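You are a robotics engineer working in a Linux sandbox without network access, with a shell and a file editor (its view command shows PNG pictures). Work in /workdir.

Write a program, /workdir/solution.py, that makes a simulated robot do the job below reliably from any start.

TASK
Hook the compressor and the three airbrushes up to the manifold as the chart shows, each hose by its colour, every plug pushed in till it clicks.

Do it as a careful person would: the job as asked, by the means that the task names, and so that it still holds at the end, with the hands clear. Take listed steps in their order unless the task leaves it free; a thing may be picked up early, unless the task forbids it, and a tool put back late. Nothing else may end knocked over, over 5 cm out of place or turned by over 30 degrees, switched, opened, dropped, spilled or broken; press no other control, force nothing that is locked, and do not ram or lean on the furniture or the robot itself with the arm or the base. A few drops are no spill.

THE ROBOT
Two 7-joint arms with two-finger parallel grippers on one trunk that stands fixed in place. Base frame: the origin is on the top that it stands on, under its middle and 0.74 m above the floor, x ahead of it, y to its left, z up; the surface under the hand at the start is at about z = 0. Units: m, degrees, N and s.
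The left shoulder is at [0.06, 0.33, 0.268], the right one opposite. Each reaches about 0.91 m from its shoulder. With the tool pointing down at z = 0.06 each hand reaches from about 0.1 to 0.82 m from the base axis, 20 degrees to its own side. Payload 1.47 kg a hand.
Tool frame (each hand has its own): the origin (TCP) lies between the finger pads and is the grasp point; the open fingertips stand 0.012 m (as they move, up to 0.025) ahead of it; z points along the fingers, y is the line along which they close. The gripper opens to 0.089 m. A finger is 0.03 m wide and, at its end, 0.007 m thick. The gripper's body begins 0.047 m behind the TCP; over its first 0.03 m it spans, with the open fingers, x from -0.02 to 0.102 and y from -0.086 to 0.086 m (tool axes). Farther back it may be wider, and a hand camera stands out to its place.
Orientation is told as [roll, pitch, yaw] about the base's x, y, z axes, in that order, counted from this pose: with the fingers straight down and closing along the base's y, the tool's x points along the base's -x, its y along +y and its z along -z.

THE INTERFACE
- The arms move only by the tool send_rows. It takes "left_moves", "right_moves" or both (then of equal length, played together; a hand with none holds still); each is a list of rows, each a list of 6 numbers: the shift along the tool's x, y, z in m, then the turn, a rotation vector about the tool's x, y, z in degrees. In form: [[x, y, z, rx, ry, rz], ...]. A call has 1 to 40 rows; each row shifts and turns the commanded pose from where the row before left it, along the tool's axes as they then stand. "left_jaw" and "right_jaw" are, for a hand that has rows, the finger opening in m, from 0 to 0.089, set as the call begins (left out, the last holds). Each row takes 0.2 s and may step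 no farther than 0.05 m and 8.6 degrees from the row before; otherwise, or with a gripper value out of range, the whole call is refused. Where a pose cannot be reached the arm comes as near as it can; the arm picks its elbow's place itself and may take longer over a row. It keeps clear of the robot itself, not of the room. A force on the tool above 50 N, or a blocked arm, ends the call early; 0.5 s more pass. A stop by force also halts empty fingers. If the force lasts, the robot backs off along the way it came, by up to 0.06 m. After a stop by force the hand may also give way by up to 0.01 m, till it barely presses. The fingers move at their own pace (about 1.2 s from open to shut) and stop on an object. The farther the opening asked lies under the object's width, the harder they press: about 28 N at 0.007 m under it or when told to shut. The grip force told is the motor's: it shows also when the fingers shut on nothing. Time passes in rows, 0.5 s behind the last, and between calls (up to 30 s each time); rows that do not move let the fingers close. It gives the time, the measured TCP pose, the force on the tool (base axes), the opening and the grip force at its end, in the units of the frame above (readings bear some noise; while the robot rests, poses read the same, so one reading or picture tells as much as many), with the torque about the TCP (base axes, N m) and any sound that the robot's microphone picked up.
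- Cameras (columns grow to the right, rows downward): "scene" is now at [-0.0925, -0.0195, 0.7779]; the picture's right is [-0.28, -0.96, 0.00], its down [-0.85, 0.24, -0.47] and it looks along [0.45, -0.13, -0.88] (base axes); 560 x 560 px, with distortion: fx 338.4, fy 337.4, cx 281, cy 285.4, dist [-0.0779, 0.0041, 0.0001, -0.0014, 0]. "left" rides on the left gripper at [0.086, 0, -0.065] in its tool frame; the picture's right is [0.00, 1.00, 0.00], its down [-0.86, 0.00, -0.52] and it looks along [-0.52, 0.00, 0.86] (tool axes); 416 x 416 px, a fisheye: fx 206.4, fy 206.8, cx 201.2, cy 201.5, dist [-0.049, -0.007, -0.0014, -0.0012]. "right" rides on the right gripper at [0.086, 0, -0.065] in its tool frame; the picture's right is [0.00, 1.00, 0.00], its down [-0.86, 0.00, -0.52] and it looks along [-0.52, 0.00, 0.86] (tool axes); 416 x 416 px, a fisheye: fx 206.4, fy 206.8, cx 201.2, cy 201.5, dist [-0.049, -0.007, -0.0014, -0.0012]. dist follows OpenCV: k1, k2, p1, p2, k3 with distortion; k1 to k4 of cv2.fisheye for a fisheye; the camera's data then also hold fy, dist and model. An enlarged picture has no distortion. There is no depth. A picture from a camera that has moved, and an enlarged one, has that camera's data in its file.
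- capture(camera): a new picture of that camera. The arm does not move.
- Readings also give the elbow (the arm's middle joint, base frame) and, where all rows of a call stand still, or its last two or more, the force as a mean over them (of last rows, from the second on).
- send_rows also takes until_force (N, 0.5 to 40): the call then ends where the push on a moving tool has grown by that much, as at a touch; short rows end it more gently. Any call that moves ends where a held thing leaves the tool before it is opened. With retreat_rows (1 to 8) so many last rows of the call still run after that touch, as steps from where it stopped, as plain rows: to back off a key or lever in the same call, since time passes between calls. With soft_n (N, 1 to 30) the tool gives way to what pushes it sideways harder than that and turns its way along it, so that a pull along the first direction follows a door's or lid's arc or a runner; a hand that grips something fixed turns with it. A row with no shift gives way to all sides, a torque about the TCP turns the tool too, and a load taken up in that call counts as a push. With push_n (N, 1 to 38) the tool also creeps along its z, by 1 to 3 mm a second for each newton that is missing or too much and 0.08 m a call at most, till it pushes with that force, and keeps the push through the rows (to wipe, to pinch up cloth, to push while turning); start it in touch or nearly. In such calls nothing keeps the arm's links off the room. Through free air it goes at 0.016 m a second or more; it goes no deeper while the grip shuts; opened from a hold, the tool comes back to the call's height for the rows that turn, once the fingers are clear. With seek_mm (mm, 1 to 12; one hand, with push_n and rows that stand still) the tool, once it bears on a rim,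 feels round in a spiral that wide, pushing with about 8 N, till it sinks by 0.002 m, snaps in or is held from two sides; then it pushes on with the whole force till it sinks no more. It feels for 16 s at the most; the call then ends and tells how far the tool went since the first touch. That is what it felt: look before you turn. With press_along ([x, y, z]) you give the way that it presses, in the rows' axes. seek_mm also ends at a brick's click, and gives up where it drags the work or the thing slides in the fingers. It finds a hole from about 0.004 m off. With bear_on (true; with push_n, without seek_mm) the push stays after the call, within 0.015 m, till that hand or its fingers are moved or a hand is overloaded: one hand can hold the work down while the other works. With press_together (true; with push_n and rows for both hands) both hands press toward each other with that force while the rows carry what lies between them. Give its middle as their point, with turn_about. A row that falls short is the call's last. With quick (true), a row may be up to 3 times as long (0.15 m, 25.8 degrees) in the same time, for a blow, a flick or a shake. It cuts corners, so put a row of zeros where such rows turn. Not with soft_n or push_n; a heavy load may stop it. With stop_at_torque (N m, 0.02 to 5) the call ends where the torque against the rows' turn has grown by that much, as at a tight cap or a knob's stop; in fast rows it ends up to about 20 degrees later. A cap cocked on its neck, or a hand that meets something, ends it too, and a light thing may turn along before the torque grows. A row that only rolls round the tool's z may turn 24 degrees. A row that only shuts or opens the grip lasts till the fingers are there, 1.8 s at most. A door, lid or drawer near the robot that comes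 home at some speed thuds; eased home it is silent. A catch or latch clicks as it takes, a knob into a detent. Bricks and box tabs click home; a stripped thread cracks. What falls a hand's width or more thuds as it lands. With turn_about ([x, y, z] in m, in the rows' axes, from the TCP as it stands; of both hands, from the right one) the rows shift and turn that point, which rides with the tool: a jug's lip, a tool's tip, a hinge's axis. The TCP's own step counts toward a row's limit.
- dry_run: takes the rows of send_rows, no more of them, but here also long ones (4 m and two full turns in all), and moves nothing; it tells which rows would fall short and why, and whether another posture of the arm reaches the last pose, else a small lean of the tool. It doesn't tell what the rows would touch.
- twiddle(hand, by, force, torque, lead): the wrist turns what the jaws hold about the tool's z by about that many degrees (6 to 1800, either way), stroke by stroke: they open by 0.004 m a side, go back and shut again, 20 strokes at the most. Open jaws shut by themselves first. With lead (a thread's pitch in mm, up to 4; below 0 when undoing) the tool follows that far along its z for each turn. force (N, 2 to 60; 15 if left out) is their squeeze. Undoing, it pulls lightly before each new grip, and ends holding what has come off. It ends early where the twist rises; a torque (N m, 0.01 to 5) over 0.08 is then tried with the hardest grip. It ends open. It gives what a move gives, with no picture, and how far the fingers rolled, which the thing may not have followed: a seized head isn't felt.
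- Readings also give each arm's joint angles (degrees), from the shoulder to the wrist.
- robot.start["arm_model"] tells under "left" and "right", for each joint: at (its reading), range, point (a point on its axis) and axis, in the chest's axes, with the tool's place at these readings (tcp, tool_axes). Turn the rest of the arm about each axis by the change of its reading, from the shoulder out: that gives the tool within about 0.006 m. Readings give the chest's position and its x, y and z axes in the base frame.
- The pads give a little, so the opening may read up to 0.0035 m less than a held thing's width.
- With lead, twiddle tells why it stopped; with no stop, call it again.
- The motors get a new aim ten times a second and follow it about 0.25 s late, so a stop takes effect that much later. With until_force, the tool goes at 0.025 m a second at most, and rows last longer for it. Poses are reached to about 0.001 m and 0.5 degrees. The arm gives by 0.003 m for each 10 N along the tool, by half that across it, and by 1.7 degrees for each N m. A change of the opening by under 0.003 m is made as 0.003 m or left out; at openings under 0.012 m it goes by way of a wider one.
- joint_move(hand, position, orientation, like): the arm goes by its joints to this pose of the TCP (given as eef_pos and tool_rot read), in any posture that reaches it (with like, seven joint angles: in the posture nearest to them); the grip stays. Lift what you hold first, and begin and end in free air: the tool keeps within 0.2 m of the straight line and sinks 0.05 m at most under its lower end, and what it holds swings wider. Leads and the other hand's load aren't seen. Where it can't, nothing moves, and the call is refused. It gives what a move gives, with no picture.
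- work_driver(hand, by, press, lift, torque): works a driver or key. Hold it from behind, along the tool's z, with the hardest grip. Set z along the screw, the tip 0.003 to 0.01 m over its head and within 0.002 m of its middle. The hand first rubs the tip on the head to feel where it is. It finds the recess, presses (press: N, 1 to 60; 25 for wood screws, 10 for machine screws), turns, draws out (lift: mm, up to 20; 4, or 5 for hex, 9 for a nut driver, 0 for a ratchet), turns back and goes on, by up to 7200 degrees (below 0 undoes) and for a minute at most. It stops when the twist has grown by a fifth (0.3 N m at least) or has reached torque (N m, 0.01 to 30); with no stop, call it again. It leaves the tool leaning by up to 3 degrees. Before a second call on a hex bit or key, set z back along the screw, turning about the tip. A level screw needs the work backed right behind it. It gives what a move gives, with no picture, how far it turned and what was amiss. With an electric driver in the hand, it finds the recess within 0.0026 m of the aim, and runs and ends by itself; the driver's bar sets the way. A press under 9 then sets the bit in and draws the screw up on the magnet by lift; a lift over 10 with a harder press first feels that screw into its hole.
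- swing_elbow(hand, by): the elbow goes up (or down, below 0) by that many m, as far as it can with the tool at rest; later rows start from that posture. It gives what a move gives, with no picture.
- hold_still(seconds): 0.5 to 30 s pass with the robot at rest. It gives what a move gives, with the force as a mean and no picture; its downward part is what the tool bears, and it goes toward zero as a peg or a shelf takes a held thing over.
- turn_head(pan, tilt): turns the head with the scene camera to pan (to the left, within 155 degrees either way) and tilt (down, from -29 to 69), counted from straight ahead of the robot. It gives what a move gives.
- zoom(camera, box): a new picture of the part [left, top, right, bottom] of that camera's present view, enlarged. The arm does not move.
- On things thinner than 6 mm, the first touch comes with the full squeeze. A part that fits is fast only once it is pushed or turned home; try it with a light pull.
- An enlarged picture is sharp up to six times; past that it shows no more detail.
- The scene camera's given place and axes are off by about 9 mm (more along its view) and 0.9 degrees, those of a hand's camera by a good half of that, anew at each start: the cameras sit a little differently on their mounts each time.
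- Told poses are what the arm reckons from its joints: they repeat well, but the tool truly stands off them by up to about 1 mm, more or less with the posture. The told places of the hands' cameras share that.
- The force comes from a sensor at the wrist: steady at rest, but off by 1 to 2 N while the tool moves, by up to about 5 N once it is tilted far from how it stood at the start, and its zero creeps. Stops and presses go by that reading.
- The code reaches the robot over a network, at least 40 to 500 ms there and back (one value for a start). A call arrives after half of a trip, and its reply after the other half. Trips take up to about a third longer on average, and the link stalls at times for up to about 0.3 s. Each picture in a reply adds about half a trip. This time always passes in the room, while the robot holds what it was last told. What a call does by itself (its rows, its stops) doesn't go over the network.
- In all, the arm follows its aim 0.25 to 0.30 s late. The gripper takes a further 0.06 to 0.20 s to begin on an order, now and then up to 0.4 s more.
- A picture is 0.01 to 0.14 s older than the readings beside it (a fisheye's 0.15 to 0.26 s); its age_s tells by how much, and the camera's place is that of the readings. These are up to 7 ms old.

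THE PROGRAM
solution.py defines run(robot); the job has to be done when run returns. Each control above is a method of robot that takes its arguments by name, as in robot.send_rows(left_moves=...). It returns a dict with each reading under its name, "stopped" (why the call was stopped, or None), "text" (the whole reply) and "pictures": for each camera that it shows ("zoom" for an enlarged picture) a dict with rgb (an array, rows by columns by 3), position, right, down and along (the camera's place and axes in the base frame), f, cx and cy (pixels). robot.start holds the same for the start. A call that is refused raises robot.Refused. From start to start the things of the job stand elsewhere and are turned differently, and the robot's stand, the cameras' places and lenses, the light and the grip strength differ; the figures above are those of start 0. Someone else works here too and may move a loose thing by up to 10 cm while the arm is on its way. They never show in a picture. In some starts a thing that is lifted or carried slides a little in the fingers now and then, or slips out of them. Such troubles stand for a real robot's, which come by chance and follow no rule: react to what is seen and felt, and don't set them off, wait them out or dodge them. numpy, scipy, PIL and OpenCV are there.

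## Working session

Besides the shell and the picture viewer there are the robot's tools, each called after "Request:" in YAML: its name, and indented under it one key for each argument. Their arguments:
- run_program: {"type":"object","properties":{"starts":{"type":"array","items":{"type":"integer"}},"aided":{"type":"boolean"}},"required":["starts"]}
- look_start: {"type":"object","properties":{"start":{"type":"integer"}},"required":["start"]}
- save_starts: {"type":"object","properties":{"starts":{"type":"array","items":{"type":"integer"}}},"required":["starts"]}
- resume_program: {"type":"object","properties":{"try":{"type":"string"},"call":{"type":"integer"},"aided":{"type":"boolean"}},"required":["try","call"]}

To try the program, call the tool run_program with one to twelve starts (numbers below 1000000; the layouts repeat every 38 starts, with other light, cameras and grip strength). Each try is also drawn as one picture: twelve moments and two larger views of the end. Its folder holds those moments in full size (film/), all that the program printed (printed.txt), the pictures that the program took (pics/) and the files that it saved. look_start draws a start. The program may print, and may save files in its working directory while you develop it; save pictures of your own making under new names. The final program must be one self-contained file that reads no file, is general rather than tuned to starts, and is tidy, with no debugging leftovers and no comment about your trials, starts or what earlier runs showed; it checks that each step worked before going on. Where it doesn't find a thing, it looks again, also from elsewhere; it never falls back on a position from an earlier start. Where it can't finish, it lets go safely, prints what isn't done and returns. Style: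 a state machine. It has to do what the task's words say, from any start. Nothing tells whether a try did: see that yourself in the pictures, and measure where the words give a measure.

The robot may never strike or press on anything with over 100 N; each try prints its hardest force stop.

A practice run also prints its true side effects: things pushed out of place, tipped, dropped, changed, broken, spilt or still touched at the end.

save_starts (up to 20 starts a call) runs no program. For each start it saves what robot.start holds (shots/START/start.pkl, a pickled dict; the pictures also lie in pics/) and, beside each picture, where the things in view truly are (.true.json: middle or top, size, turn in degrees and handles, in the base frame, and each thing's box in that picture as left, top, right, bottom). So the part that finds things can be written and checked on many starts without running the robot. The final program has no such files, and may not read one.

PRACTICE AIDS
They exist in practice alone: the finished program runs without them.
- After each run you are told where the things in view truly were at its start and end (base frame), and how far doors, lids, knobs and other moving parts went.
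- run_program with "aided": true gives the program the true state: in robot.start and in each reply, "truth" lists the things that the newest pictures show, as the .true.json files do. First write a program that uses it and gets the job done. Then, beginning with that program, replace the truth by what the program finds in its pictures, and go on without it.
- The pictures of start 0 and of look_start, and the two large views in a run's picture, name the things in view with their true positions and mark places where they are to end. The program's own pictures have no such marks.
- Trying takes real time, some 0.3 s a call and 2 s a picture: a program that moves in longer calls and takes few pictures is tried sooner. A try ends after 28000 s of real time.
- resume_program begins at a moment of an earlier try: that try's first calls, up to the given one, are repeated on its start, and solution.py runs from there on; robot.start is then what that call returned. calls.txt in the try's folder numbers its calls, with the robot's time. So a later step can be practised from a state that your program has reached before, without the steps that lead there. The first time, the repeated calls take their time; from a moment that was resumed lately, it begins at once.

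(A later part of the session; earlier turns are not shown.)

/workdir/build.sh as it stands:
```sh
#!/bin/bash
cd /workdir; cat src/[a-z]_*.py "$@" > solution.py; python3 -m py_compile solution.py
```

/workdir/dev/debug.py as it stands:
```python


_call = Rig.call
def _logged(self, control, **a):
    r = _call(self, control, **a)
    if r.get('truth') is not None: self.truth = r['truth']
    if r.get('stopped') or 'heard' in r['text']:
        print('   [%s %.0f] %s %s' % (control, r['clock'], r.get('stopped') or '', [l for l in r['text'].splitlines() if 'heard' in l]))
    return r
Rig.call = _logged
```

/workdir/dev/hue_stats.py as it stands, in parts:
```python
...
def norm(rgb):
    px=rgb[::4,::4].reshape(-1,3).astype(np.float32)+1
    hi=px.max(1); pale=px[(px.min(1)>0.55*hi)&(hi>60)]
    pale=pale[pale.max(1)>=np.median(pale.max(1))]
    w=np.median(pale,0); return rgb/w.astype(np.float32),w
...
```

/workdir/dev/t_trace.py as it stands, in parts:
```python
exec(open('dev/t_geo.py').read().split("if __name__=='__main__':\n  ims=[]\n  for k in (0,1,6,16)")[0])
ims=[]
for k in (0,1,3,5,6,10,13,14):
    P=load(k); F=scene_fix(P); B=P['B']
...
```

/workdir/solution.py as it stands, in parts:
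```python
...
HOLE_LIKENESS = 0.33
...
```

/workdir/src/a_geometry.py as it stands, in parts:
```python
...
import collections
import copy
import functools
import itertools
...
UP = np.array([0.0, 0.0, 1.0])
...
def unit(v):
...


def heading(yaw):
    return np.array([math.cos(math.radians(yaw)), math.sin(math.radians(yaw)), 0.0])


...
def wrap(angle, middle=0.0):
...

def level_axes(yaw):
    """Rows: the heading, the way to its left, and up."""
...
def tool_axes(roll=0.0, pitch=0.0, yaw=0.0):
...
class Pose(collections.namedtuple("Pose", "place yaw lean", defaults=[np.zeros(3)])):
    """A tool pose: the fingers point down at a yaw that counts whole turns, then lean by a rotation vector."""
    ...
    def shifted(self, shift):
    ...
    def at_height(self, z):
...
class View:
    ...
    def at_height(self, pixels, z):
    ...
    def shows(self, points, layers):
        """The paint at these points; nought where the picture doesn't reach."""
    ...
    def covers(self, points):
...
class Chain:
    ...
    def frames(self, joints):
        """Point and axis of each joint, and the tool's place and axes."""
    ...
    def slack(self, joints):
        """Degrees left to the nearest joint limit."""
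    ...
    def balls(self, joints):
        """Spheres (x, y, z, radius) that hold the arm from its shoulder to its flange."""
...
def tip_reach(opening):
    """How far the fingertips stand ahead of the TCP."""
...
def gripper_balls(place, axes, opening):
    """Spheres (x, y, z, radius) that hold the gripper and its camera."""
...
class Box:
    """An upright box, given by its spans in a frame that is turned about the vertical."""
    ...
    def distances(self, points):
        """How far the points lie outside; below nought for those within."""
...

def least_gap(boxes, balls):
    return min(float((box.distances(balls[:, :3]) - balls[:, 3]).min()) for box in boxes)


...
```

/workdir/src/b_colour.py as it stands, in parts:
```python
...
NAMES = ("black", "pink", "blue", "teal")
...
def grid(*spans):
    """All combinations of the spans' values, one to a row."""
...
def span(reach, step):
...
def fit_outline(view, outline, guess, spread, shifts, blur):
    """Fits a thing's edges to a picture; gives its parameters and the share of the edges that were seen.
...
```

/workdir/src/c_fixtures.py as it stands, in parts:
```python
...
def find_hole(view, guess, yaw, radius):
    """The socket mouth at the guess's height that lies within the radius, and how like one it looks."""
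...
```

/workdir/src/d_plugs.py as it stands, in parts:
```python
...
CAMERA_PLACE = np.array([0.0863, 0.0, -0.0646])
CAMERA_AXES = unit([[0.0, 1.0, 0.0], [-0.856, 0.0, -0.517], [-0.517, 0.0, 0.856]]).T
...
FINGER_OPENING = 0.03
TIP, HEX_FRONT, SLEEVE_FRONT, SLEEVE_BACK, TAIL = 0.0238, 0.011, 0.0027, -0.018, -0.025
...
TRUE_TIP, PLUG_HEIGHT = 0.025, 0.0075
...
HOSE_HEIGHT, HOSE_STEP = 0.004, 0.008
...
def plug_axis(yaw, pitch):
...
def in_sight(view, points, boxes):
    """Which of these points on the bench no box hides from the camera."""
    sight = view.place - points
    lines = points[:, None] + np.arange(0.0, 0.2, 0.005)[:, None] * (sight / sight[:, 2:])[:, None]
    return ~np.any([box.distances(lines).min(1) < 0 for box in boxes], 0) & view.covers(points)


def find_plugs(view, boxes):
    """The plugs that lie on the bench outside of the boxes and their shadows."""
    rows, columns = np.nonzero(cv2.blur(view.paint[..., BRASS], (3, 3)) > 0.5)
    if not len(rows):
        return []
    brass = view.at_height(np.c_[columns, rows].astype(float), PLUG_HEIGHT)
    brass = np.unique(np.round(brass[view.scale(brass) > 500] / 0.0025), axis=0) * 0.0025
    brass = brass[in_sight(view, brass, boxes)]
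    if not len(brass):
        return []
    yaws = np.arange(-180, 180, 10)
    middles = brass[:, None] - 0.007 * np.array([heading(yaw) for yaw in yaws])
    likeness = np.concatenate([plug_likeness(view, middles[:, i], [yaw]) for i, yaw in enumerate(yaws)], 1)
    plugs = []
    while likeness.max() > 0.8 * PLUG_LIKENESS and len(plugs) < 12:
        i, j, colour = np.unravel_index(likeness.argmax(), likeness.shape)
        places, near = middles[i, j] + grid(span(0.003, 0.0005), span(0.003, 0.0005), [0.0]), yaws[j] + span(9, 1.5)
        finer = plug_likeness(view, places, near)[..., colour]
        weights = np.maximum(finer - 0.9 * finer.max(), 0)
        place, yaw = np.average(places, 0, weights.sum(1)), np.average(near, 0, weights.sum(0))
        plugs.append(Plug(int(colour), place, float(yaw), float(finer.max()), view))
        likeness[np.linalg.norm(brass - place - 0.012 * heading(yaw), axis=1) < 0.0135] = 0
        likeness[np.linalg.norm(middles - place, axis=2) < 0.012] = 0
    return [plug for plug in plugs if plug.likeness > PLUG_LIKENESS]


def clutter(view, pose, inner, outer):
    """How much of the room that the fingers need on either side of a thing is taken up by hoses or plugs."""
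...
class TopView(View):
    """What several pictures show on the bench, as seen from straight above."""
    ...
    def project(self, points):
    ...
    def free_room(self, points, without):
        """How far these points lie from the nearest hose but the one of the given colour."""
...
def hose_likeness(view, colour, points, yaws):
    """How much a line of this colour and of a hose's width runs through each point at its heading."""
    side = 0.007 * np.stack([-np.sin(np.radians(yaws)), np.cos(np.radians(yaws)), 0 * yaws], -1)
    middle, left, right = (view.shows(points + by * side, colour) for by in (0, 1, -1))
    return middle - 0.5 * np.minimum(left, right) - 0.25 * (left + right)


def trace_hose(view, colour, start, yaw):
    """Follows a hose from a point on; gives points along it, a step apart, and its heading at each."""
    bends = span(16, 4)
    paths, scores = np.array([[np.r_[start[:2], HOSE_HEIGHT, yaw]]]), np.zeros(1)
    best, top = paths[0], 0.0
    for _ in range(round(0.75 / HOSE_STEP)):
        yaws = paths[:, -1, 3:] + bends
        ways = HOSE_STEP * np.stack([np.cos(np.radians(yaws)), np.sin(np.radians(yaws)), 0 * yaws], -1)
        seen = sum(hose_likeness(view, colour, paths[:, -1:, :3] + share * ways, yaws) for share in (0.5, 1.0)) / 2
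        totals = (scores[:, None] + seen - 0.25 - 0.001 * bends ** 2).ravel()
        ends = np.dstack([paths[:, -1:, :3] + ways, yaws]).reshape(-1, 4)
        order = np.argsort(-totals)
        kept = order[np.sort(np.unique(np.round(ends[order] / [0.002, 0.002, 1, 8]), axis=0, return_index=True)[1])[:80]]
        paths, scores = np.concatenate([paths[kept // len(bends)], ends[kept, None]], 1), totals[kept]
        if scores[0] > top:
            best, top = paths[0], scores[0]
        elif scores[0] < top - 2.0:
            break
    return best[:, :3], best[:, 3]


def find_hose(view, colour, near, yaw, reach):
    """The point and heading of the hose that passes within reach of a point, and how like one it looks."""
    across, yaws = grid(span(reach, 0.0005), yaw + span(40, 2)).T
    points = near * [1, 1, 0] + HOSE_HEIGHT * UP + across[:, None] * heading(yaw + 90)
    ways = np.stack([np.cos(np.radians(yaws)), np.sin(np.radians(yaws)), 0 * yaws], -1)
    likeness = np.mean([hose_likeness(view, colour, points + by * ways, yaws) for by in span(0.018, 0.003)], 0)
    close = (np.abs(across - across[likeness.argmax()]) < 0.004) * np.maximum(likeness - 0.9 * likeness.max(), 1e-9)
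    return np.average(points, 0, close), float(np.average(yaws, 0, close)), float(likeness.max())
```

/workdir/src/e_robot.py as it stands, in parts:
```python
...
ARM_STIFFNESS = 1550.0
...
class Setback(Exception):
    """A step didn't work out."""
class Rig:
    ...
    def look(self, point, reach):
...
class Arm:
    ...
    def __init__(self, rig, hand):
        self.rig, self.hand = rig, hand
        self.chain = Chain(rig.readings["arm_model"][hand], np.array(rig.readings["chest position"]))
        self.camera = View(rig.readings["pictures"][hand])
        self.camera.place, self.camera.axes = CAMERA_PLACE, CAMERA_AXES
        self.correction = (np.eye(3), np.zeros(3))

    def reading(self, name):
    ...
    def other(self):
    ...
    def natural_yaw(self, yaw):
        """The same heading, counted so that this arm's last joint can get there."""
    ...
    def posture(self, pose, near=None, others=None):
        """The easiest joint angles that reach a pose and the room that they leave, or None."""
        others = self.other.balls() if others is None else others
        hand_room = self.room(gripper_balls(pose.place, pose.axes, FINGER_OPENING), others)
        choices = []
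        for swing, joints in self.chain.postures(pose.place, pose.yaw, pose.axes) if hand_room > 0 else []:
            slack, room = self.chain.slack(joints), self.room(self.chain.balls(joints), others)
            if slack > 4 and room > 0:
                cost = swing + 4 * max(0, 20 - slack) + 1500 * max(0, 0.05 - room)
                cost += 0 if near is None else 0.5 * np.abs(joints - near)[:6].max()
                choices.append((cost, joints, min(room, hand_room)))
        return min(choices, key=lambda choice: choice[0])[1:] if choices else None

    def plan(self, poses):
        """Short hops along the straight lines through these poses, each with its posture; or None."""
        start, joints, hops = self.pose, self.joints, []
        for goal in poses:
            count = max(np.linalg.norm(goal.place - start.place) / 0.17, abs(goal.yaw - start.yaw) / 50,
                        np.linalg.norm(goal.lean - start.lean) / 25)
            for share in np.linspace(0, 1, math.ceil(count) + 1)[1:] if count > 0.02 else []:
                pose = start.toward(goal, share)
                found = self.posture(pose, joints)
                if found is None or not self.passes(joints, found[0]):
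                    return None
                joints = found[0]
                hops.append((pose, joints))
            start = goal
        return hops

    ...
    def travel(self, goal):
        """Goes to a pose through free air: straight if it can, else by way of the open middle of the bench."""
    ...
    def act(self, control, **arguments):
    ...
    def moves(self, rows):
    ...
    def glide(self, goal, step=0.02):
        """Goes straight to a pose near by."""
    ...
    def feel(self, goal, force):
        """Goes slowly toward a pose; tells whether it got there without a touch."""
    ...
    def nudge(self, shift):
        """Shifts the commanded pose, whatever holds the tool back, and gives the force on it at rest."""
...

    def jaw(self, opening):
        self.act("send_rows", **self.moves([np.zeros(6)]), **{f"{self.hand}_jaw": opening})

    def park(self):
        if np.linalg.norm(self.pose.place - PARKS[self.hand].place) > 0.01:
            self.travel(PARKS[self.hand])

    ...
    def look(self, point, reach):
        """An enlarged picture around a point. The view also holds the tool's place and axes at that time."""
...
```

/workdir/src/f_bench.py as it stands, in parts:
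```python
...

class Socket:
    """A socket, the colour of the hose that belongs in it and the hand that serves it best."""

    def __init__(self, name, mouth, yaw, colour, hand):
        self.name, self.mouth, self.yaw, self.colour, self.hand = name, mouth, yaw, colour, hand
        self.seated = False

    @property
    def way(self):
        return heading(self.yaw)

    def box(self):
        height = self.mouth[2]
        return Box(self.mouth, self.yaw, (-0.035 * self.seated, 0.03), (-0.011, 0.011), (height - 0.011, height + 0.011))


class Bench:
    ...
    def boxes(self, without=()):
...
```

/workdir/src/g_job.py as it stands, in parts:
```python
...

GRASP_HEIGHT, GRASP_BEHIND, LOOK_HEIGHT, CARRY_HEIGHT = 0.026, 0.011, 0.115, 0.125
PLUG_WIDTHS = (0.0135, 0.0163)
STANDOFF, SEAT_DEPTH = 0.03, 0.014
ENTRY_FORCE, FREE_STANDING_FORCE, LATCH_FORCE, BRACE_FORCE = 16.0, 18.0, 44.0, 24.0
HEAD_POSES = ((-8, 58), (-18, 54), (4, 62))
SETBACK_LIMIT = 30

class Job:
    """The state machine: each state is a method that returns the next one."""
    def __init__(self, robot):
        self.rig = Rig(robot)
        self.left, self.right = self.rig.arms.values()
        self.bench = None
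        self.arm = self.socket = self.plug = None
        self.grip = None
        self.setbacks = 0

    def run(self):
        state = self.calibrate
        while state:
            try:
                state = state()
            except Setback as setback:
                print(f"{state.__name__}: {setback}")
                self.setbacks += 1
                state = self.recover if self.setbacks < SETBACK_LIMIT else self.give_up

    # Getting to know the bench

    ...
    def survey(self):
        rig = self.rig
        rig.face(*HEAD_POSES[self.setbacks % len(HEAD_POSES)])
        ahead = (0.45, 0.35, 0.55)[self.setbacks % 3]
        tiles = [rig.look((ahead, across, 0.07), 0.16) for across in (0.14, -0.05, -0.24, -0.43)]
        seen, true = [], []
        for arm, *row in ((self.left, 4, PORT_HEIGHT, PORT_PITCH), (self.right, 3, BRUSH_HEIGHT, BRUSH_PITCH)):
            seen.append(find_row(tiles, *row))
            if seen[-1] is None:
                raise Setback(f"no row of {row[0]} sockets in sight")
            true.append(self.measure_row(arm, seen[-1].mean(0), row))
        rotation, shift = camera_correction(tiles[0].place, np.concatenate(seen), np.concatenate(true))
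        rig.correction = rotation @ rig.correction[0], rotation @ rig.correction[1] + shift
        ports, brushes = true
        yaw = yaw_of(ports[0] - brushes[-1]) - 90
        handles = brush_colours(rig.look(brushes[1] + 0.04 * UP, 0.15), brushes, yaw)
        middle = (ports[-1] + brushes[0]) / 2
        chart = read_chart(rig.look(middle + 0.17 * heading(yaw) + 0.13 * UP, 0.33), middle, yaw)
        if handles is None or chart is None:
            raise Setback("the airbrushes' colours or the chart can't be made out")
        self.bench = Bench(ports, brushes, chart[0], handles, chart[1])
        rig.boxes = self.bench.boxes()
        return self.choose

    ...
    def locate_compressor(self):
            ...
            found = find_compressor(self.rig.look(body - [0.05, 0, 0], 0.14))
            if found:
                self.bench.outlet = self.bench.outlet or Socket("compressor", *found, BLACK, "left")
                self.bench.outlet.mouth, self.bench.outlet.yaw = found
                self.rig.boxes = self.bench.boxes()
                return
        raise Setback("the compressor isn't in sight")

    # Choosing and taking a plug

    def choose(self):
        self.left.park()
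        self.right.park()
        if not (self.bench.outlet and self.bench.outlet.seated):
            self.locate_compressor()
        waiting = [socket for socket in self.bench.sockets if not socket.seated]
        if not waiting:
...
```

View /workdir/v/a.png

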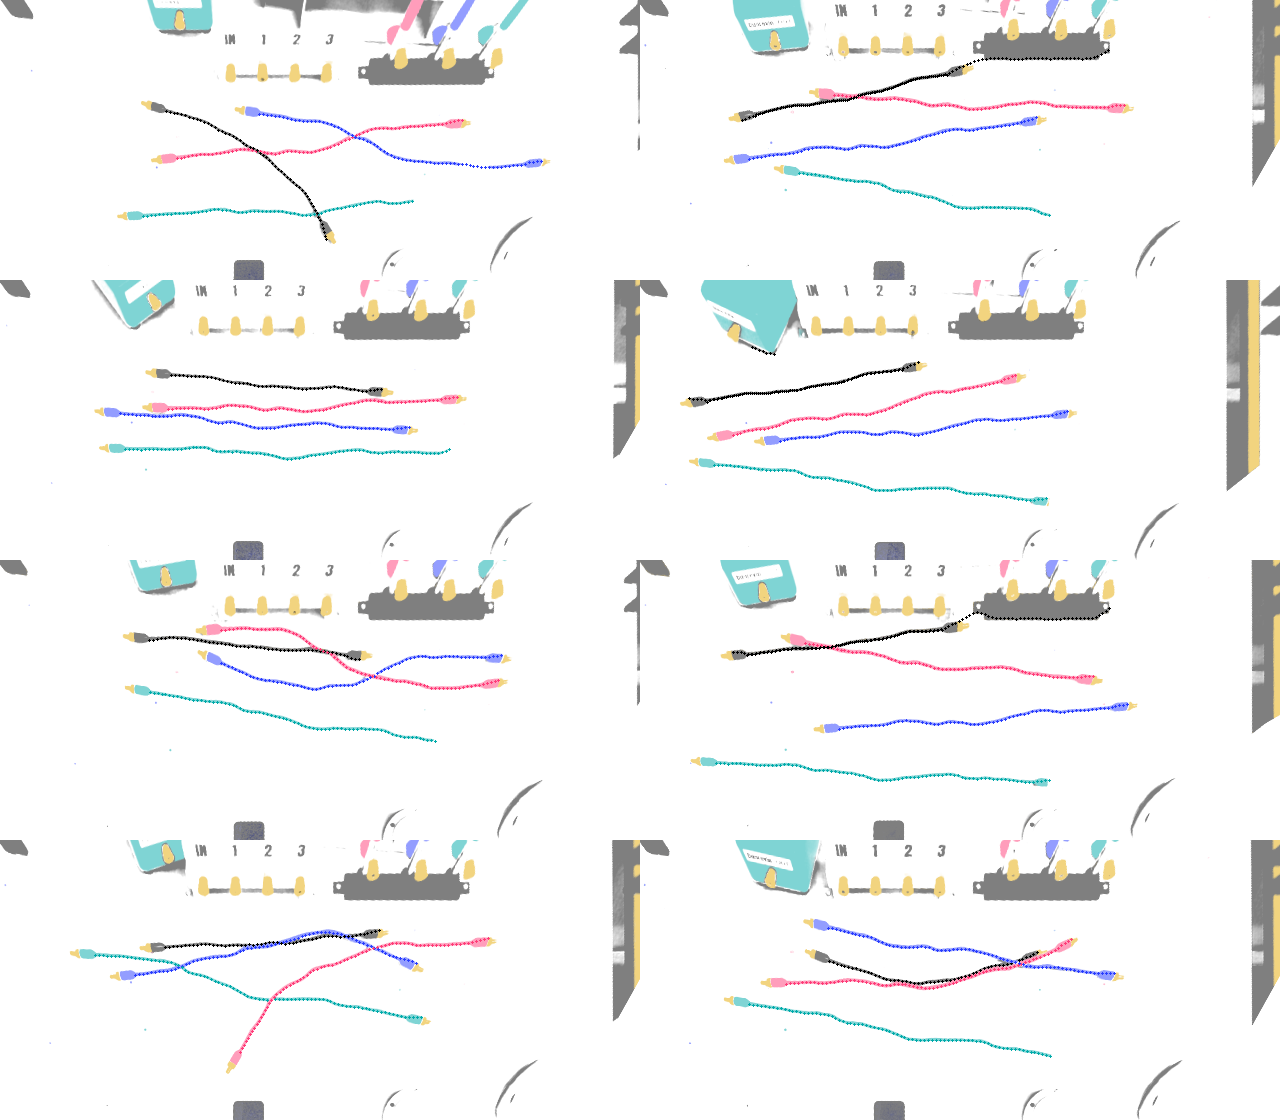

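```bash
cd /workdir && python3 - <<'EOF'
s=open('src/a_geometry.py').read()
s=s.replace('''    return np.array([math.cos(math.radians(yaw)), math.sin(math.radians(yaw)), 0.0])
''','''    angle = np.radians(yaw)
    return np.stack([np.cos(angle), np.sin(angle), 0 * angle], -1)
''')
s=s.replace('''def least_gap(boxes, balls):
    return min(float((box.distances(balls[:, :3]) - balls[:, 3]).min()) for box in boxes)
''','''def distances_to(boxes, points):
    return np.min([box.distances(points) for box in boxes], 0)


def least_gap(boxes, balls):
    return float((distances_to(boxes, balls[:, :3]) - balls[:, 3]).min())
''')
open('src/a_geometry.py','w').write(s)
s=open('src/d_plugs.py').read()
s=s.replace("return ~np.any([box.distances(lines).min(1) < 0 for box in boxes], 0) & view.covers(points)","return (distances_to(boxes, lines).min(1) > 0) & view.covers(points)")
s=s.replace("np.array([heading(yaw) for yaw in yaws])","heading(yaws)")
s=s.replace('''    side = 0.007 * np.stack([-np.sin(np.radians(yaws)), np.cos(np.radians(yaws)), 0 * yaws], -1)
    middle, left, right = (view.shows(points + by * side, colour) for by in (0, 1, -1))
    return middle - 0.5 * np.minimum(left, right) - 0.25 * (left + right)
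''','''    middle, left, right = (view.shows(points + by * heading(yaws + 90), colour) for by in (0, 0.0075, -0.0075))
    return middle * (1 - 0.85 * np.maximum(left, right))
''')
s=s.replace("HOSE_STEP * np.stack([np.cos(np.radians(yaws)), np.sin(np.radians(yaws)), 0 * yaws], -1)","HOSE_STEP * heading(yaws)")
s=s.replace("    ways = np.stack([np.cos(np.radians(yaws)), np.sin(np.radians(yaws)), 0 * yaws], -1)\n","    ways = heading(yaws)\n")
open('src/d_plugs.py','w').write(s)

s=open('src/e_robot.py').read()
s=s.replace('''        others = self.other.balls()
        for joints in np.linspace(start, end, 6)[1:-1]:
            place, axes = self.chain.frames(joints)[2:]
            if self.room(np.r_[self.chain.balls(joints), gripper_balls(place, axes, FINGER_OPENING)], others) < 0:
                return False
        return True
''','''        """Whether the arm keeps clear between two postures, or at least gets no closer than it was."""
        others = self.other.balls()
        rooms = [self.room(np.r_[self.chain.balls(joints), gripper_balls(*self.chain.frames(joints)[2:], FINGER_OPENING)],
                           others) for joints in np.linspace(start, end, 6)[:-1]]
        return min(rooms) >= min(rooms[0] - 0.002, 0)
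''')
s=s.replace('''        self.camera.place, self.camera.axes = CAMERA_PLACE, CAMERA_AXES
''','''        self.camera.place, self.camera.axes = CAMERA_PLACE, CAMERA_AXES
        self.shut = False
''')
s=s.replace('''    def jaw(self, opening):
''','''    def jaw(self, opening):
        self.shut = opening == 0
''')
s=s.replace('''    @property
    def pose(self):''','''    @property
    def holds(self):
        return self.shut and self.opening > 0.002

    @property
    def pose(self):''')
open('src/e_robot.py','w').write(s)

s=open('src/f_bench.py').read()
s=s.replace('''class Socket:''','''EMPTY, STARTED, SEATED = range(3)


class Socket:''')
s=s.replace("        self.seated = False\n","        self.state = EMPTY\n        self.failures = 0\n        self.plug_awkward = False\n")
s=s.replace('''        height = self.mouth[2]
        return Box(self.mouth, self.yaw, (-0.035 * self.seated, 0.03), (-0.011, 0.011), (height - 0.011, height + 0.011))
''','''        front, across = 0.0 if self.state == EMPTY else -0.035, np.array([-0.011, 0.011])
        return Box(self.mouth, self.yaw, (front, 0.03), across, self.mouth[2] + across)

    def shows_plug(self, view):
        sleeve = self.mouth + grid(np.linspace(-0.029, -0.017, 5), span(0.004, 0.002), [0.0]) @ level_axes(self.yaw)
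        return view.shows(sleeve, self.colour).mean() > 0.5
''')
open('src/f_bench.py','w').write(s)

s=open('src/g_job.py').read()
head=s[:s.index('    # Choosing and taking a plug')]
head=head.replace("0.026, 0.011, 0.115, 0.125","0.026, 0.011, 0.115, 0.15")
head=head.replace("PLUG_WIDTHS = (0.0135, 0.0163)","PLUG_WIDTHS, HOSE_WIDTHS, HOSE_OPENING = (0.0135, 0.0163), (0.002, 0.008), 0.022\nCLUTTER_LIMIT = 0.09")
head=head.replace('''        self.arm = self.socket = self.plug = None
        self.grip = None
''','''        self.arm = self.socket = self.plug = None
        self.grasp = self.lay = self.grip = self.rest = None
''')
head=head.replace('''                self.setbacks += 1
''','''                self.setbacks += 1
                if self.socket:
                    self.socket.failures += 1
''')
head=head.replace('''        rig.boxes = self.bench.boxes()
        return self.choose''','''        rig.boxes = self.bench.boxes()
        return self.inspect''')
open('src/g_job.py','w').write(head+'''    def inspect(self):
        """With both hands out of the way: what sits in the sockets, and where do the loose plugs lie?"""
        self.socket = None
        self.left.park()
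        self.right.park()
        self.locate_compressor()
        self.views = [self.rig.look((0.3, across, 0), 0.22) for across in (0.2, -0.15, -0.5)]
        popped, self.rig.heard = "pop" in self.rig.heard, []
        for socket in self.bench.sockets:
            if socket.state != EMPTY and not any(socket.shows_plug(view) for view in self.views):
                if find_hole(self.rig.look(socket.mouth, 0.1), socket.mouth, socket.yaw, 0.004)[1] > HOLE_LIKENESS:
                    print(f"{socket.name}: the plug has come out")
                    socket.state, popped = EMPTY, False
        for socket in self.bench.sockets:
            socket.state = min(socket.state, STARTED) if popped else socket.state
        self.rig.boxes = self.bench.boxes()
        if all(socket.state == SEATED for socket in self.bench.sockets):
            print("All plugs have clicked in.")
            return None
        self.plugs = self.loose_plugs(self.views)
        if len(self.plugs) < sum(socket.state == EMPTY for socket in self.bench.sockets):
            beside_bases = [arm.look(np.array([0.22, arm.chain.side * 0.48, 0]), 0.17) for arm in (self.left, self.right)]
            self.plugs = self.loose_plugs(self.views + beside_bases)
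        return self.choose

    def loose_plugs(self, views):
        plugs = []
        found = [plug for view in views for plug in find_plugs(view, self.rig.boxes) if self.bench.holds(plug.place)]
        for plug in sorted(found, key=lambda plug: -plug.likeness):
            if all(np.linalg.norm(plug.place - other.place) > 0.03 for other in plugs if other.colour == plug.colour):
                plugs.append(plug)
        return plugs

    # Choosing what to do next

    def choose(self):
        waiting = sorted((socket for socket in self.bench.sockets if socket.state != SEATED),
                         key=lambda socket: (socket.failures // 3, -socket.state))
        for socket in waiting:
            self.socket, self.plug = socket, self.plug_for(socket)
            if socket.state == STARTED:
                return self.regrip
            self.arm = self.rig.arms[socket.hand]
            if self.plug and not socket.plug_awkward:
                self.grasp = self.grasp_of(self.plug)
                mess = clutter(self.plug.view, self.grasp, 0.0115, 0.025)
                print("  %s: plug %s yaw %.0f clutter %.2f %s" % (socket.name, self.plug.place[:2].round(3), self.grasp.yaw, mess, self.arm.reaches(self.grasp)))
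                if mess < CLUTTER_LIMIT and self.arm.reaches(self.grasp):
                    return self.pick
        for self.socket in waiting:
            if self.plan_fetch():
                return self.fetch
        raise Setback("no plug or hose can be taken")

    def plug_for(self, socket):
        """The loose plug that belongs in a socket: of two, the one on its side."""
        mate = self.bench.mate(socket)
        own = [plug for plug in self.plugs if plug.colour == socket.colour][:1 + (mate.state == EMPTY)]
        side = heading(self.bench.yaw + (90 if socket.hand == "left" else -90))
        if len(own) == 2:
            return max(own, key=lambda plug: plug.place @ side)
        return next((plug for plug in own if mate.state != EMPTY or heading(plug.yaw) @ side > 0), None)

    def grasp_of(self, plug):
        return Pose(plug.place - GRASP_BEHIND * heading(plug.yaw), self.arm.natural_yaw(plug.yaw)).at_height(GRASP_HEIGHT)

    def hose_from_end(self, top):
        """Points along the hose from the end that belongs in the socket, and the heading toward that end."""
        colour, mate = self.socket.colour, self.bench.mate(self.socket)
        plug = self.plug_for(self.socket)
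        if plug:
            points, yaws = trace_hose(top, colour, plug.place + TAIL * heading(plug.yaw), plug.yaw + 180)
            return points, yaws + 180
        plug = self.plug_for(mate)
        if mate.state != EMPTY:
            start = self.views[0].at_height(self.views[0].project(mate.mouth - 0.04 * mate.way), HOSE_HEIGHT)
            yaw = mate.yaw + 180
        elif plug:
            start, yaw = plug.place + TAIL * heading(plug.yaw), plug.yaw + 180
        else:
            start, yaw, _ = find_hose(top, colour, self.bench.manifold - 0.2 * heading(self.bench.yaw),
                                      90 if self.socket.hand == "left" else -90, 0.18)
        points, yaws = trace_hose(top, colour, start, yaw)
        return points[::-1], yaws[::-1]

    def plan_fetch(self):
        """Finds where to take the hose near its plug, and where to lay it so that the plug lies free."""
        plug = self.plug_for(self.socket)
        top = TopView(self.views + ([plug.view] if plug else []))
        points, yaws = self.hose_from_end(top)
        natural = self.rig.arms[self.socket.hand]
        for i in range(4 + self.socket.failures % 3 * 2, len(points) - 3):
            yaw = yaws[i - 2:i + 3].mean()
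            for self.arm in natural, natural.other:
                self.grasp = Pose(points[i], self.arm.natural_yaw(yaw)).at_height(GRASP_HEIGHT)
                if clutter(top, self.grasp, 0.0075, 0.021) < CLUTTER_LIMIT and self.arm.reaches(self.grasp):
                    self.lay = self.free_place(top, i * HOSE_STEP - TAIL)
                    if self.lay:
                        print("  fetch", self.socket.name, self.arm.hand, "at", self.grasp.place[:2].round(3), round(self.grasp.yaw), "length %.3f" % (i * HOSE_STEP - TAIL), "to", self.lay[1].place[:2].round(3), round(self.lay[1].yaw), "seen" if plug else "unseen")
                        return True
        return False

    def free_place(self, top, length):
        """The poses between which to trail the held hose so that its plug, so far ahead, comes to lie free."""
        grasp, mate, taker = self.grasp, self.bench.mate(self.socket), self.rig.arms[self.socket.hand]
        options = grid(span(0.24, 0.02), span(0.24, 0.02), [0.0], span(45, 15))
        places, yaws = grasp.place + options[:, :3], grasp.yaw + options[:, 3]
        plugs, starts = (places + share * length * heading(yaws) for share in (1.0, 0.5))
        shift = np.linalg.norm(plugs - grasp.place - length * heading(grasp.yaw), axis=1)
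        fit = (shift > 0.04) & (distances_to(self.rig.boxes, plugs + 0.03 * UP) > 0.075) & self.bench.holds(plugs)
        for arm, spots in itertools.product((self.left, self.right), (places, plugs)):
            fit &= np.linalg.norm((spots - arm.chain.shoulder)[:, :2], axis=1) > (0.25 if spots is places else 0.27)
        fit &= plugs[:, 0] > 0.18
        if mate.state != EMPTY:
            leash = max(np.linalg.norm(grasp.place - mate.mouth) + 0.01, 0.36 - length)
            fit &= np.linalg.norm(np.array([places, starts]) - mate.mouth, axis=2).max(0) < leash
        room = np.min([top.free_room(plugs + by * heading(yaws), self.socket.colour) for by in (-0.03, 0, 0.02)], 0)
        cost = (0.5 * shift + np.linalg.norm(options[:, :3], axis=1) + 0.0007 * np.abs(options[:, 3])
                + 0.2 * np.linalg.norm(plugs - self.socket.mouth, axis=1) - 10 * np.minimum(room, 0.04))
        for i in [i for i in np.argsort(cost) if fit[i]][:25]:
            lay = Pose(starts[i], yaws[i]).at_height(0.08), Pose(places[i], yaws[i])
            if self.arm.reaches(lay[1]) and self.arm.posture(lay[0]) and taker.reaches(Pose(plugs[i], taker.natural_yaw(yaws[i]))):
                return lay
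        return None

    # Taking hold

    def close_on(self, grasp, widths):
        """Goes down around something that lies on the bench and shuts the fingers on it."""
        arm = self.arm
        self.grasp = grasp
        arm.glide(grasp.at_height(0.065))
        if not arm.feel(grasp, 8) and arm.pose.place[2] > GRASP_HEIGHT + 0.0025:
            raise Setback("the fingers came down on something %.4f" % arm.pose.place[2])
        arm.jaw(0)
        if not widths[0] < arm.opening < widths[1]:
            arm.jaw(FINGER_OPENING)
            raise Setback(f"the fingers didn't close on what they should {arm.opening}")

    def fetch(self):
        """Moves the hose's end to where its plug can be taken."""
        arm, colour = self.arm, self.socket.colour
        arm.jaw(HOSE_OPENING)
        arm.travel(self.grasp.at_height(LOOK_HEIGHT))
        view = arm.look(self.grasp.at_height(0).place, 0.06)
        place, yaw, likeness = find_hose(view, colour, self.grasp.place, self.grasp.yaw, 0.02)
        if likeness < 0.5:
            raise Setback(f"the {NAMES[colour]} hose isn't where it lay")
        grasp = Pose(place, yaw).at_height(GRASP_HEIGHT)
        self.close_on(grasp, HOSE_WIDTHS)
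        arm.glide(grasp.shifted(0.03 * unit(self.lay[0].at_height(GRASP_HEIGHT).place - grasp.place) + 0.03 * UP))
        arm.travel(arm.pose.at_height(0.1))
        arm.travel(self.lay[0].at_height(0.1))
        print("  hose width", arm.opening)
        self.grasp = self.lay[1]
        self.socket.plug_awkward = False
        self.socket.failures += 1
        arm.glide(self.lay[0])
        arm.glide(self.lay[1].at_height(0.045), 0.01)
        arm.feel(self.lay[1].at_height(GRASP_HEIGHT + 0.004), 8)
        arm.jaw(FINGER_OPENING)
        arm.glide(arm.pose.at_height(LOOK_HEIGHT))
        return self.inspect

    def pick(self):
        arm, colour = self.arm, self.socket.colour
        arm.travel(self.grasp.at_height(LOOK_HEIGHT))
        view = arm.look(self.plug.place, 0.07)
        near = [plug for plug in find_plugs(view, self.rig.boxes)
                if plug.colour == colour and np.linalg.norm(plug.place - self.plug.place) < 0.03]
        self.socket.plug_awkward = self.socket.failures > 0
        if not near:
            raise Setback(f"the {NAMES[colour]} plug isn't where it lay")
        self.plug = max(near, key=lambda plug: plug.likeness)
        grasp = self.grasp_of(self.plug)
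        grasp = grasp._replace(yaw=wrap(grasp.yaw, self.grasp.yaw))
        self.socket.plug_awkward = True
        mess = clutter(view, grasp, 0.0105, 0.024)
        if mess > CLUTTER_LIMIT:
            raise Setback("there is no room for the fingers %.2f" % mess)
        self.close_on(grasp, PLUG_WIDTHS)
        print("  picked", self.socket.name, arm.opening, "clutter %.2f" % mess)
        self.socket.plug_awkward = False
        self.grip = grasp.axes.T @ (self.plug.place - grasp.at_height(arm.pose.place[2]).place)
        return self.carry

    # Plugging in

    def pose_for(self, depth, offset=0.0):
        """The tool's pose that puts the held plug's tip so deep into the socket."""
        pose = Pose(self.socket.mouth + offset + (depth - TRUE_TIP) * self.socket.way, self.socket.yaw)
        return pose.shifted(-pose.axes @ self.grip)

    def depth(self):
        return (self.arm.pose.place - self.pose_for(0).place) @ self.socket.way

    def check_hold(self):
        if self.arm.opening < PLUG_WIDTHS[0] - 0.002:
            raise Setback("the plug isn't between the fingers")

    def carry(self):
        arm, front = self.arm, self.pose_for(-STANDOFF)
        arm.glide(arm.pose.at_height(0.07))
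        self.check_hold()
        arm.travel(arm.pose.at_height(CARRY_HEIGHT))
        arm.travel(self.pose_for(-1.5 * STANDOFF).at_height(CARRY_HEIGHT))
        self.check_hold()
        if not arm.feel(front, 12):
            raise Setback("something is in the way before the socket")
        return self.aim

    def aim(self):
        """Measures where the plug sits in the fingers and where the hole is, in one picture."""
        arm, socket = self.arm, self.socket
        self.rest = arm.nudge(np.zeros(3))
        self.check_hold()
        view = arm.look(socket.mouth - 0.04 * socket.way, 0.045)
        place, axes = view.tool
        guess = np.r_[place + axes @ self.grip, math.radians(socket.yaw), 0]
        shifts = grid(span(0.012, 0.001), span(0.002, 0.001), [0.0]) @ level_axes(socket.yaw)
        outline = functools.partial(plug_outline, view, socket.colour, held=True)
        fitted, share = fit_outline(view, outline, guess, [0.005, 0.005, 0.0002, 0.05, 0.03], shifts, 0.0012)
        free, share2 = fit_outline(view, outline, fitted, [0.01, 0.01, 0.01, 0.1, 0.1], np.zeros((1, 3)), 0.0012)
        mouth, likeness = find_hole(view, socket.mouth, socket.yaw, 0.008)
        DEBUG_AIM(self, view, guess, fitted, share, free, share2, mouth, likeness)
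        if likeness < HOLE_LIKENESS:
            raise Setback("the socket isn't where it was")
        socket.mouth = mouth
        self.grip = axes.T @ (fitted[:3] + TRUE_TIP * (plug_axis(*fitted[3:]) - socket.way) - place)
        arm.nudge(self.pose_for(-0.012).place - place)
        return self.insert

    def press(self, limit):
        """Pushes the plug along the socket, easing sideways loads, till it snaps or the force is reached."""
        way = self.socket.way
        force = self.arm.reading("force") - self.rest
        log = []
        for _ in range(14):
            missing = limit + force @ way
            if "snap" in self.rig.heard or missing < 1.5 or self.depth() > SEAT_DEPTH + 0.008:
                break
            across = force - (force @ way) * way
            ease = 0.6 * across if self.depth() > 0.003 else 0
            force = self.arm.nudge((min(missing, 10) * way + ease) / ARM_STIFFNESS) - self.rest
            log.append("%.1f/%.0f" % (self.depth() * 1000, -force @ way))
        print("    push", *log, self.rig.heard)
        return "snap" in self.rig.heard

    def relax(self):
        for _ in range(4):
            force = self.arm.reading("force") - self.rest
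            if np.linalg.norm(force) > 4:
                self.arm.nudge(0.75 * force / ARM_STIFFNESS)

    def insert(self):
        arm, socket = self.arm, self.socket
        ring = [0.0035 * (math.cos(a) * UP + math.sin(a) * heading(socket.yaw + 90)) for a in np.arange(6) * math.pi / 3]
        for offset in [0.0] + ring:
            arm.nudge(self.pose_for(-0.004, offset).place - arm.pose.place)
            arm.nudge(self.pose_for(0.002, offset).place - arm.pose.place)
            if self.press(ENTRY_FORCE) or self.depth() > 0.006:
                break
            self.relax()
            arm.nudge(-0.004 * socket.way)
        else:
            arm.glide(self.pose_for(-STANDOFF))
            raise Setback("the plug doesn't find the hole")
        clicked = self.press(FREE_STANDING_FORCE if socket is self.bench.outlet else LATCH_FORCE)
        socket.state = SEATED if clicked else STARTED
        return self.release

    def regrip(self):
        """Takes a plug that sits in its socket without having clicked; at the compressor, with the right hand."""
        socket = self.socket
        loose = socket is self.bench.outlet
        self.arm = arm = self.right if loose else self.rig.arms[socket.hand]
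        self.rig.boxes = self.bench.boxes(without=[socket])
        middle = socket.mouth + (STARTED_DEPTH - TRUE_TIP) * socket.way
        choices = []
        for roll, pitch in itertools.product((15, 8, 0) if loose else (0,), (0, -10, -20)):
            pose = Pose(middle - GRASP_BEHIND * socket.way, socket.yaw, np.array([roll, pitch, 0]) @ level_axes(socket.yaw))
            pose = pose.shifted(-0.016 * pose.axes[:, 2])
            found = arm.posture(pose)
            if found and arm.chain.slack(found[0]) > 8 and arm.posture(pose.shifted(0.08 * UP)):
                choices.append((min(found[1], 0.015) + 0.0002 * roll + 0.00005 * pitch, pose))
        if not choices:
            raise Setback(f"the {arm.hand} hand can't reach the plug")
        pose = max(choices, key=lambda choice: choice[0])[1]
        print("  regrip", pose.lean.round(0), arm.posture(pose)[1])
        arm.travel(pose.shifted(0.08 * UP))
        if not (arm.feel(pose.shifted(-0.025 * pose.axes[:, 2]), 8) and arm.feel(pose, 8)):
            raise Setback("something is in the way at the socket")
        self.rest = arm.nudge(np.zeros(3))
        arm.jaw(0)
        self.check_hold()
        self.relax()
        self.grip = tool_axes(yaw=socket.yaw).T @ (middle - pose.place)
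        return self.brace if loose else self.press_home

    def brace(self):
        """The left hand holds the compressor down, clear of its knob, so that the push doesn't shove it away."""
        socket, arm = self.socket, self.left
        self.rig.boxes = self.bench.boxes(without=[socket, "compressor"])
        choices = []
        for along, toward, spin in itertools.product((0.06, 0.085), (-90, -120), (135, 180, 225)):
            top = Pose(socket.mouth + np.array([along, 0.035, 0.055]) @ level_axes(socket.yaw), toward + spin,
                       30 * heading(toward - 90))
            top = top.shifted(-tip_reach(0) * top.axes[:, 2])
            found = arm.posture(top)
            if found and arm.chain.slack(found[0]) > 8 and arm.posture(top.shifted(0.04 * UP)):
                choices.append((found[1], top))
        if not choices:
            raise Setback("the left hand can't reach the compressor's top")
        room, top = max(choices, key=lambda choice: choice[0])
        print("  hold", top.yaw, top.lean.round(), room)
        arm.jaw(0)
        arm.travel(top.shifted(0.04 * UP))
        if arm.feel(top.shifted(-0.015 * UP), 5):
            raise Setback("the left hand doesn't meet the compressor's top")
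        arm.act("send_rows", push_n=BRACE_FORCE, bear_on=True, press_along=(top.axes.T @ -UP).tolist(),
                **arm.moves([np.zeros(6)] * 6))
        return self.press_home

    def press_home(self):
        """A plug that takes the whole force without a click and without slipping was home already."""
        clicked = self.press(LATCH_FORCE)
        full = (self.rest - self.arm.reading("force")) @ self.socket.way > LATCH_FORCE - 3
        if clicked or full and self.depth() < SEAT_DEPTH + 0.001:
            self.socket.state = SEATED
        else:
            self.socket.failures += 1
        return self.release

    def release(self):
        self.relax()
        self.rig.boxes = self.bench.boxes()
        if self.arm.other.shut:
            self.arm.other.withdraw()
            self.arm.other.park()
        self.arm.withdraw()
        if self.socket.state == SEATED:
            print(f"{self.socket.name}: the {NAMES[self.socket.colour]} plug is in")
        return self.inspect

    # Trouble

    def recover(self):
        """Lays down what is held and takes the hands up."""
        arm, self.arm = self.arm, None
        if arm and arm.holds and self.socket.state == EMPTY:
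            if arm.pose.place[2] > 0.05:
                arm.travel(self.grasp.at_height(0.08))
            arm.feel(self.grasp.shifted(0.003 * UP), 8)
        for arm in self.left, self.right:
            if arm.shut or arm.pose.place[2] < LOOK_HEIGHT - 0.01:
                arm.withdraw()
        if self.bench:
            self.rig.boxes = self.bench.boxes()
        return self.inspect if self.bench else self.calibrate

    def give_up(self):
        for step in self.recover, self.recover, self.left.park, self.right.park:
            with contextlib.suppress(Setback):
                step()
        sockets = [socket.name for socket in self.bench.sockets if socket.state != SEATED] if self.bench else ["any socket"]
        print("Not done: no plug has clicked into", ", ".join(sockets))


def run(robot):
    Job(robot).run()
''')
s=open('src/g_job.py').read()
s=s.replace("STANDOFF, SEAT_DEPTH = 0.03, 0.014","STANDOFF, STARTED_DEPTH, SEAT_DEPTH = 0.03, 0.0105, 0.014")
s=s.replace("        self.bench = None\n","        self.bench = self.views = self.plugs = None\n")
s=s.replace("SETBACK_LIMIT = 30","SETBACK_LIMIT = 8")
open('src/g_job.py','w').write(s)
s=open('src/a_geometry.py').read()
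s=s.replace("import copy\n","import contextlib\nimport copy\n")
open('src/a_geometry.py','w').write(s)
s=open('src/e_robot.py').read()
s=s.replace('''    def park(self):''','''    def withdraw(self):
        """Lets go and draws the hand up and a little back."""
        if self.holds:
            self.jaw(FINGER_OPENING)
        pose = self.pose
        self.glide(pose.shifted(-0.03 * pose.axes[:, 2] - [0.004, 0, 0]))
        self.glide(self.pose.shifted([-0.01, 0, max(0.02, 0.13 - self.pose.place[2])]))
        if self.shut or abs(self.opening - FINGER_OPENING) > 0.003:
            self.jaw(FINGER_OPENING)

    def park(self):''')
s=s.replace('''    def plan(self, poses):''','''    def reaches(self, grasp):
        """Whether the hand can come down to a pose from above."""
        return all(self.posture(grasp.shifted(rise * UP)) for rise in (0.0, 0.09))

    def plan(self, poses):''')
open('src/e_robot.py','w').write(s)
EOF
cat >> dev/debug.py <<'EOF'

def DEBUG_AIM(job, view, guess, fitted, share, free, share2, mouth, likeness):
    A = level_axes(job.socket.yaw); r = lambda v: ' '.join('%.1f' % x for x in v)
    T = [t for t in getattr(job.rig, 'truth', []) if t['name'] == NAMES[job.socket.colour] + ' hose plug']
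    tt = ''
    if T:
        t = min(T, key=lambda t: np.linalg.norm(t['centre'] - guess[:3]))
        tt = 'TRUE %s y%.0f t%.0f' % (r(A @ (t['centre'] - guess[:3]) * 1000), wrap(2 * (t['yaw'] + 90 - job.socket.yaw)) / 2, t['tilt'])
    print('    fit %s | %s s%.2f free %s | %s s%.2f hole %s l%.2f at %s %s' % (r(A @ (fitted - guess)[:3] * 1000), r(np.degrees(fitted - guess)[3:]), share, r(A @ (free - guess)[:3] * 1000), r(np.degrees(free - guess)[3:]), share2, r((A @ (mouth - job.socket.mouth) * 1000)[:2]), likeness, r(mouth[:2] * 1000), tt))
    import pickle
    DEBUG_AIM.n = getattr(DEBUG_AIM, 'n', 0) + 1
    v = copy.copy(view); v.__dict__.pop('paint', None)
    pickle.dump(dict(view=v.__dict__, guess=guess, truth=T, socket=dict(job.socket.__dict__), hand=job.arm.hand), open('aim%02d.pkl' % DEBUG_AIM.n, 'wb'))
EOF
sed -i "s/if r.get('stopped') or 'heard' in r\['text'\]:/if (r.get('stopped') and 'as much as was asked' not in r['stopped']) or ('heard' in r['text'] and 'heard: snap' not in r['text']):/" dev/debug.py
./build.sh dev/debug.py; python3 dev/t_trace.py | cut -c1-150
```

```text
0 0.07 ['pink 0.64 (0.10s)', 'blue 0.64 (0.10s)', 'teal 0.60 (0.09s)', 'black 0.49 (0.08s)']
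1 0.06 ['teal 0.57 (0.09s)', 'blue 0.64 (0.10s)', 'pink 0.64 (0.10s)', 'black 0.49 (0.09s)', 'black 0.46 (0.08s)']
3 0.06 ['teal 0.71 (0.11s)', 'pink 0.64 (0.10s)', 'blue 0.64 (0.10s)', 'black 0.46 (0.07s)']
5 0.06 ['blue 0.64 (0.10s)', 'pink 0.64 (0.10s)', 'black 0.47 (0.07s)', 'teal 0.73 (0.11s)', 'black 0.46 (0.07s)', 'black 0.11 (0.02s)']
6 0.07 ['black 0.46 (0.07s)', 'teal 0.64 (0.10s)', 'blue 0.64 (0.10s)', 'pink 0.64 (0.10s)']
10 0.06 ['pink 0.64 (0.10s)', 'blue 0.64 (0.10s)', 'teal 0.73 (0.11s)', 'black 0.46 (0.09s)', 'black 0.48 (0.07s)']
13 0.06 ['blue 0.62 (0.10s)', 'teal 0.71 (0.11s)', 'pink 0.64 (0.10s)', 'black 0.46 (0.07s)']
14 0.06 ['pink 0.65 (0.10s)', 'black 0.49 (0.07s)', 'blue 0.64 (0.10s)', 'teal 0.67 (0.10s)']
```

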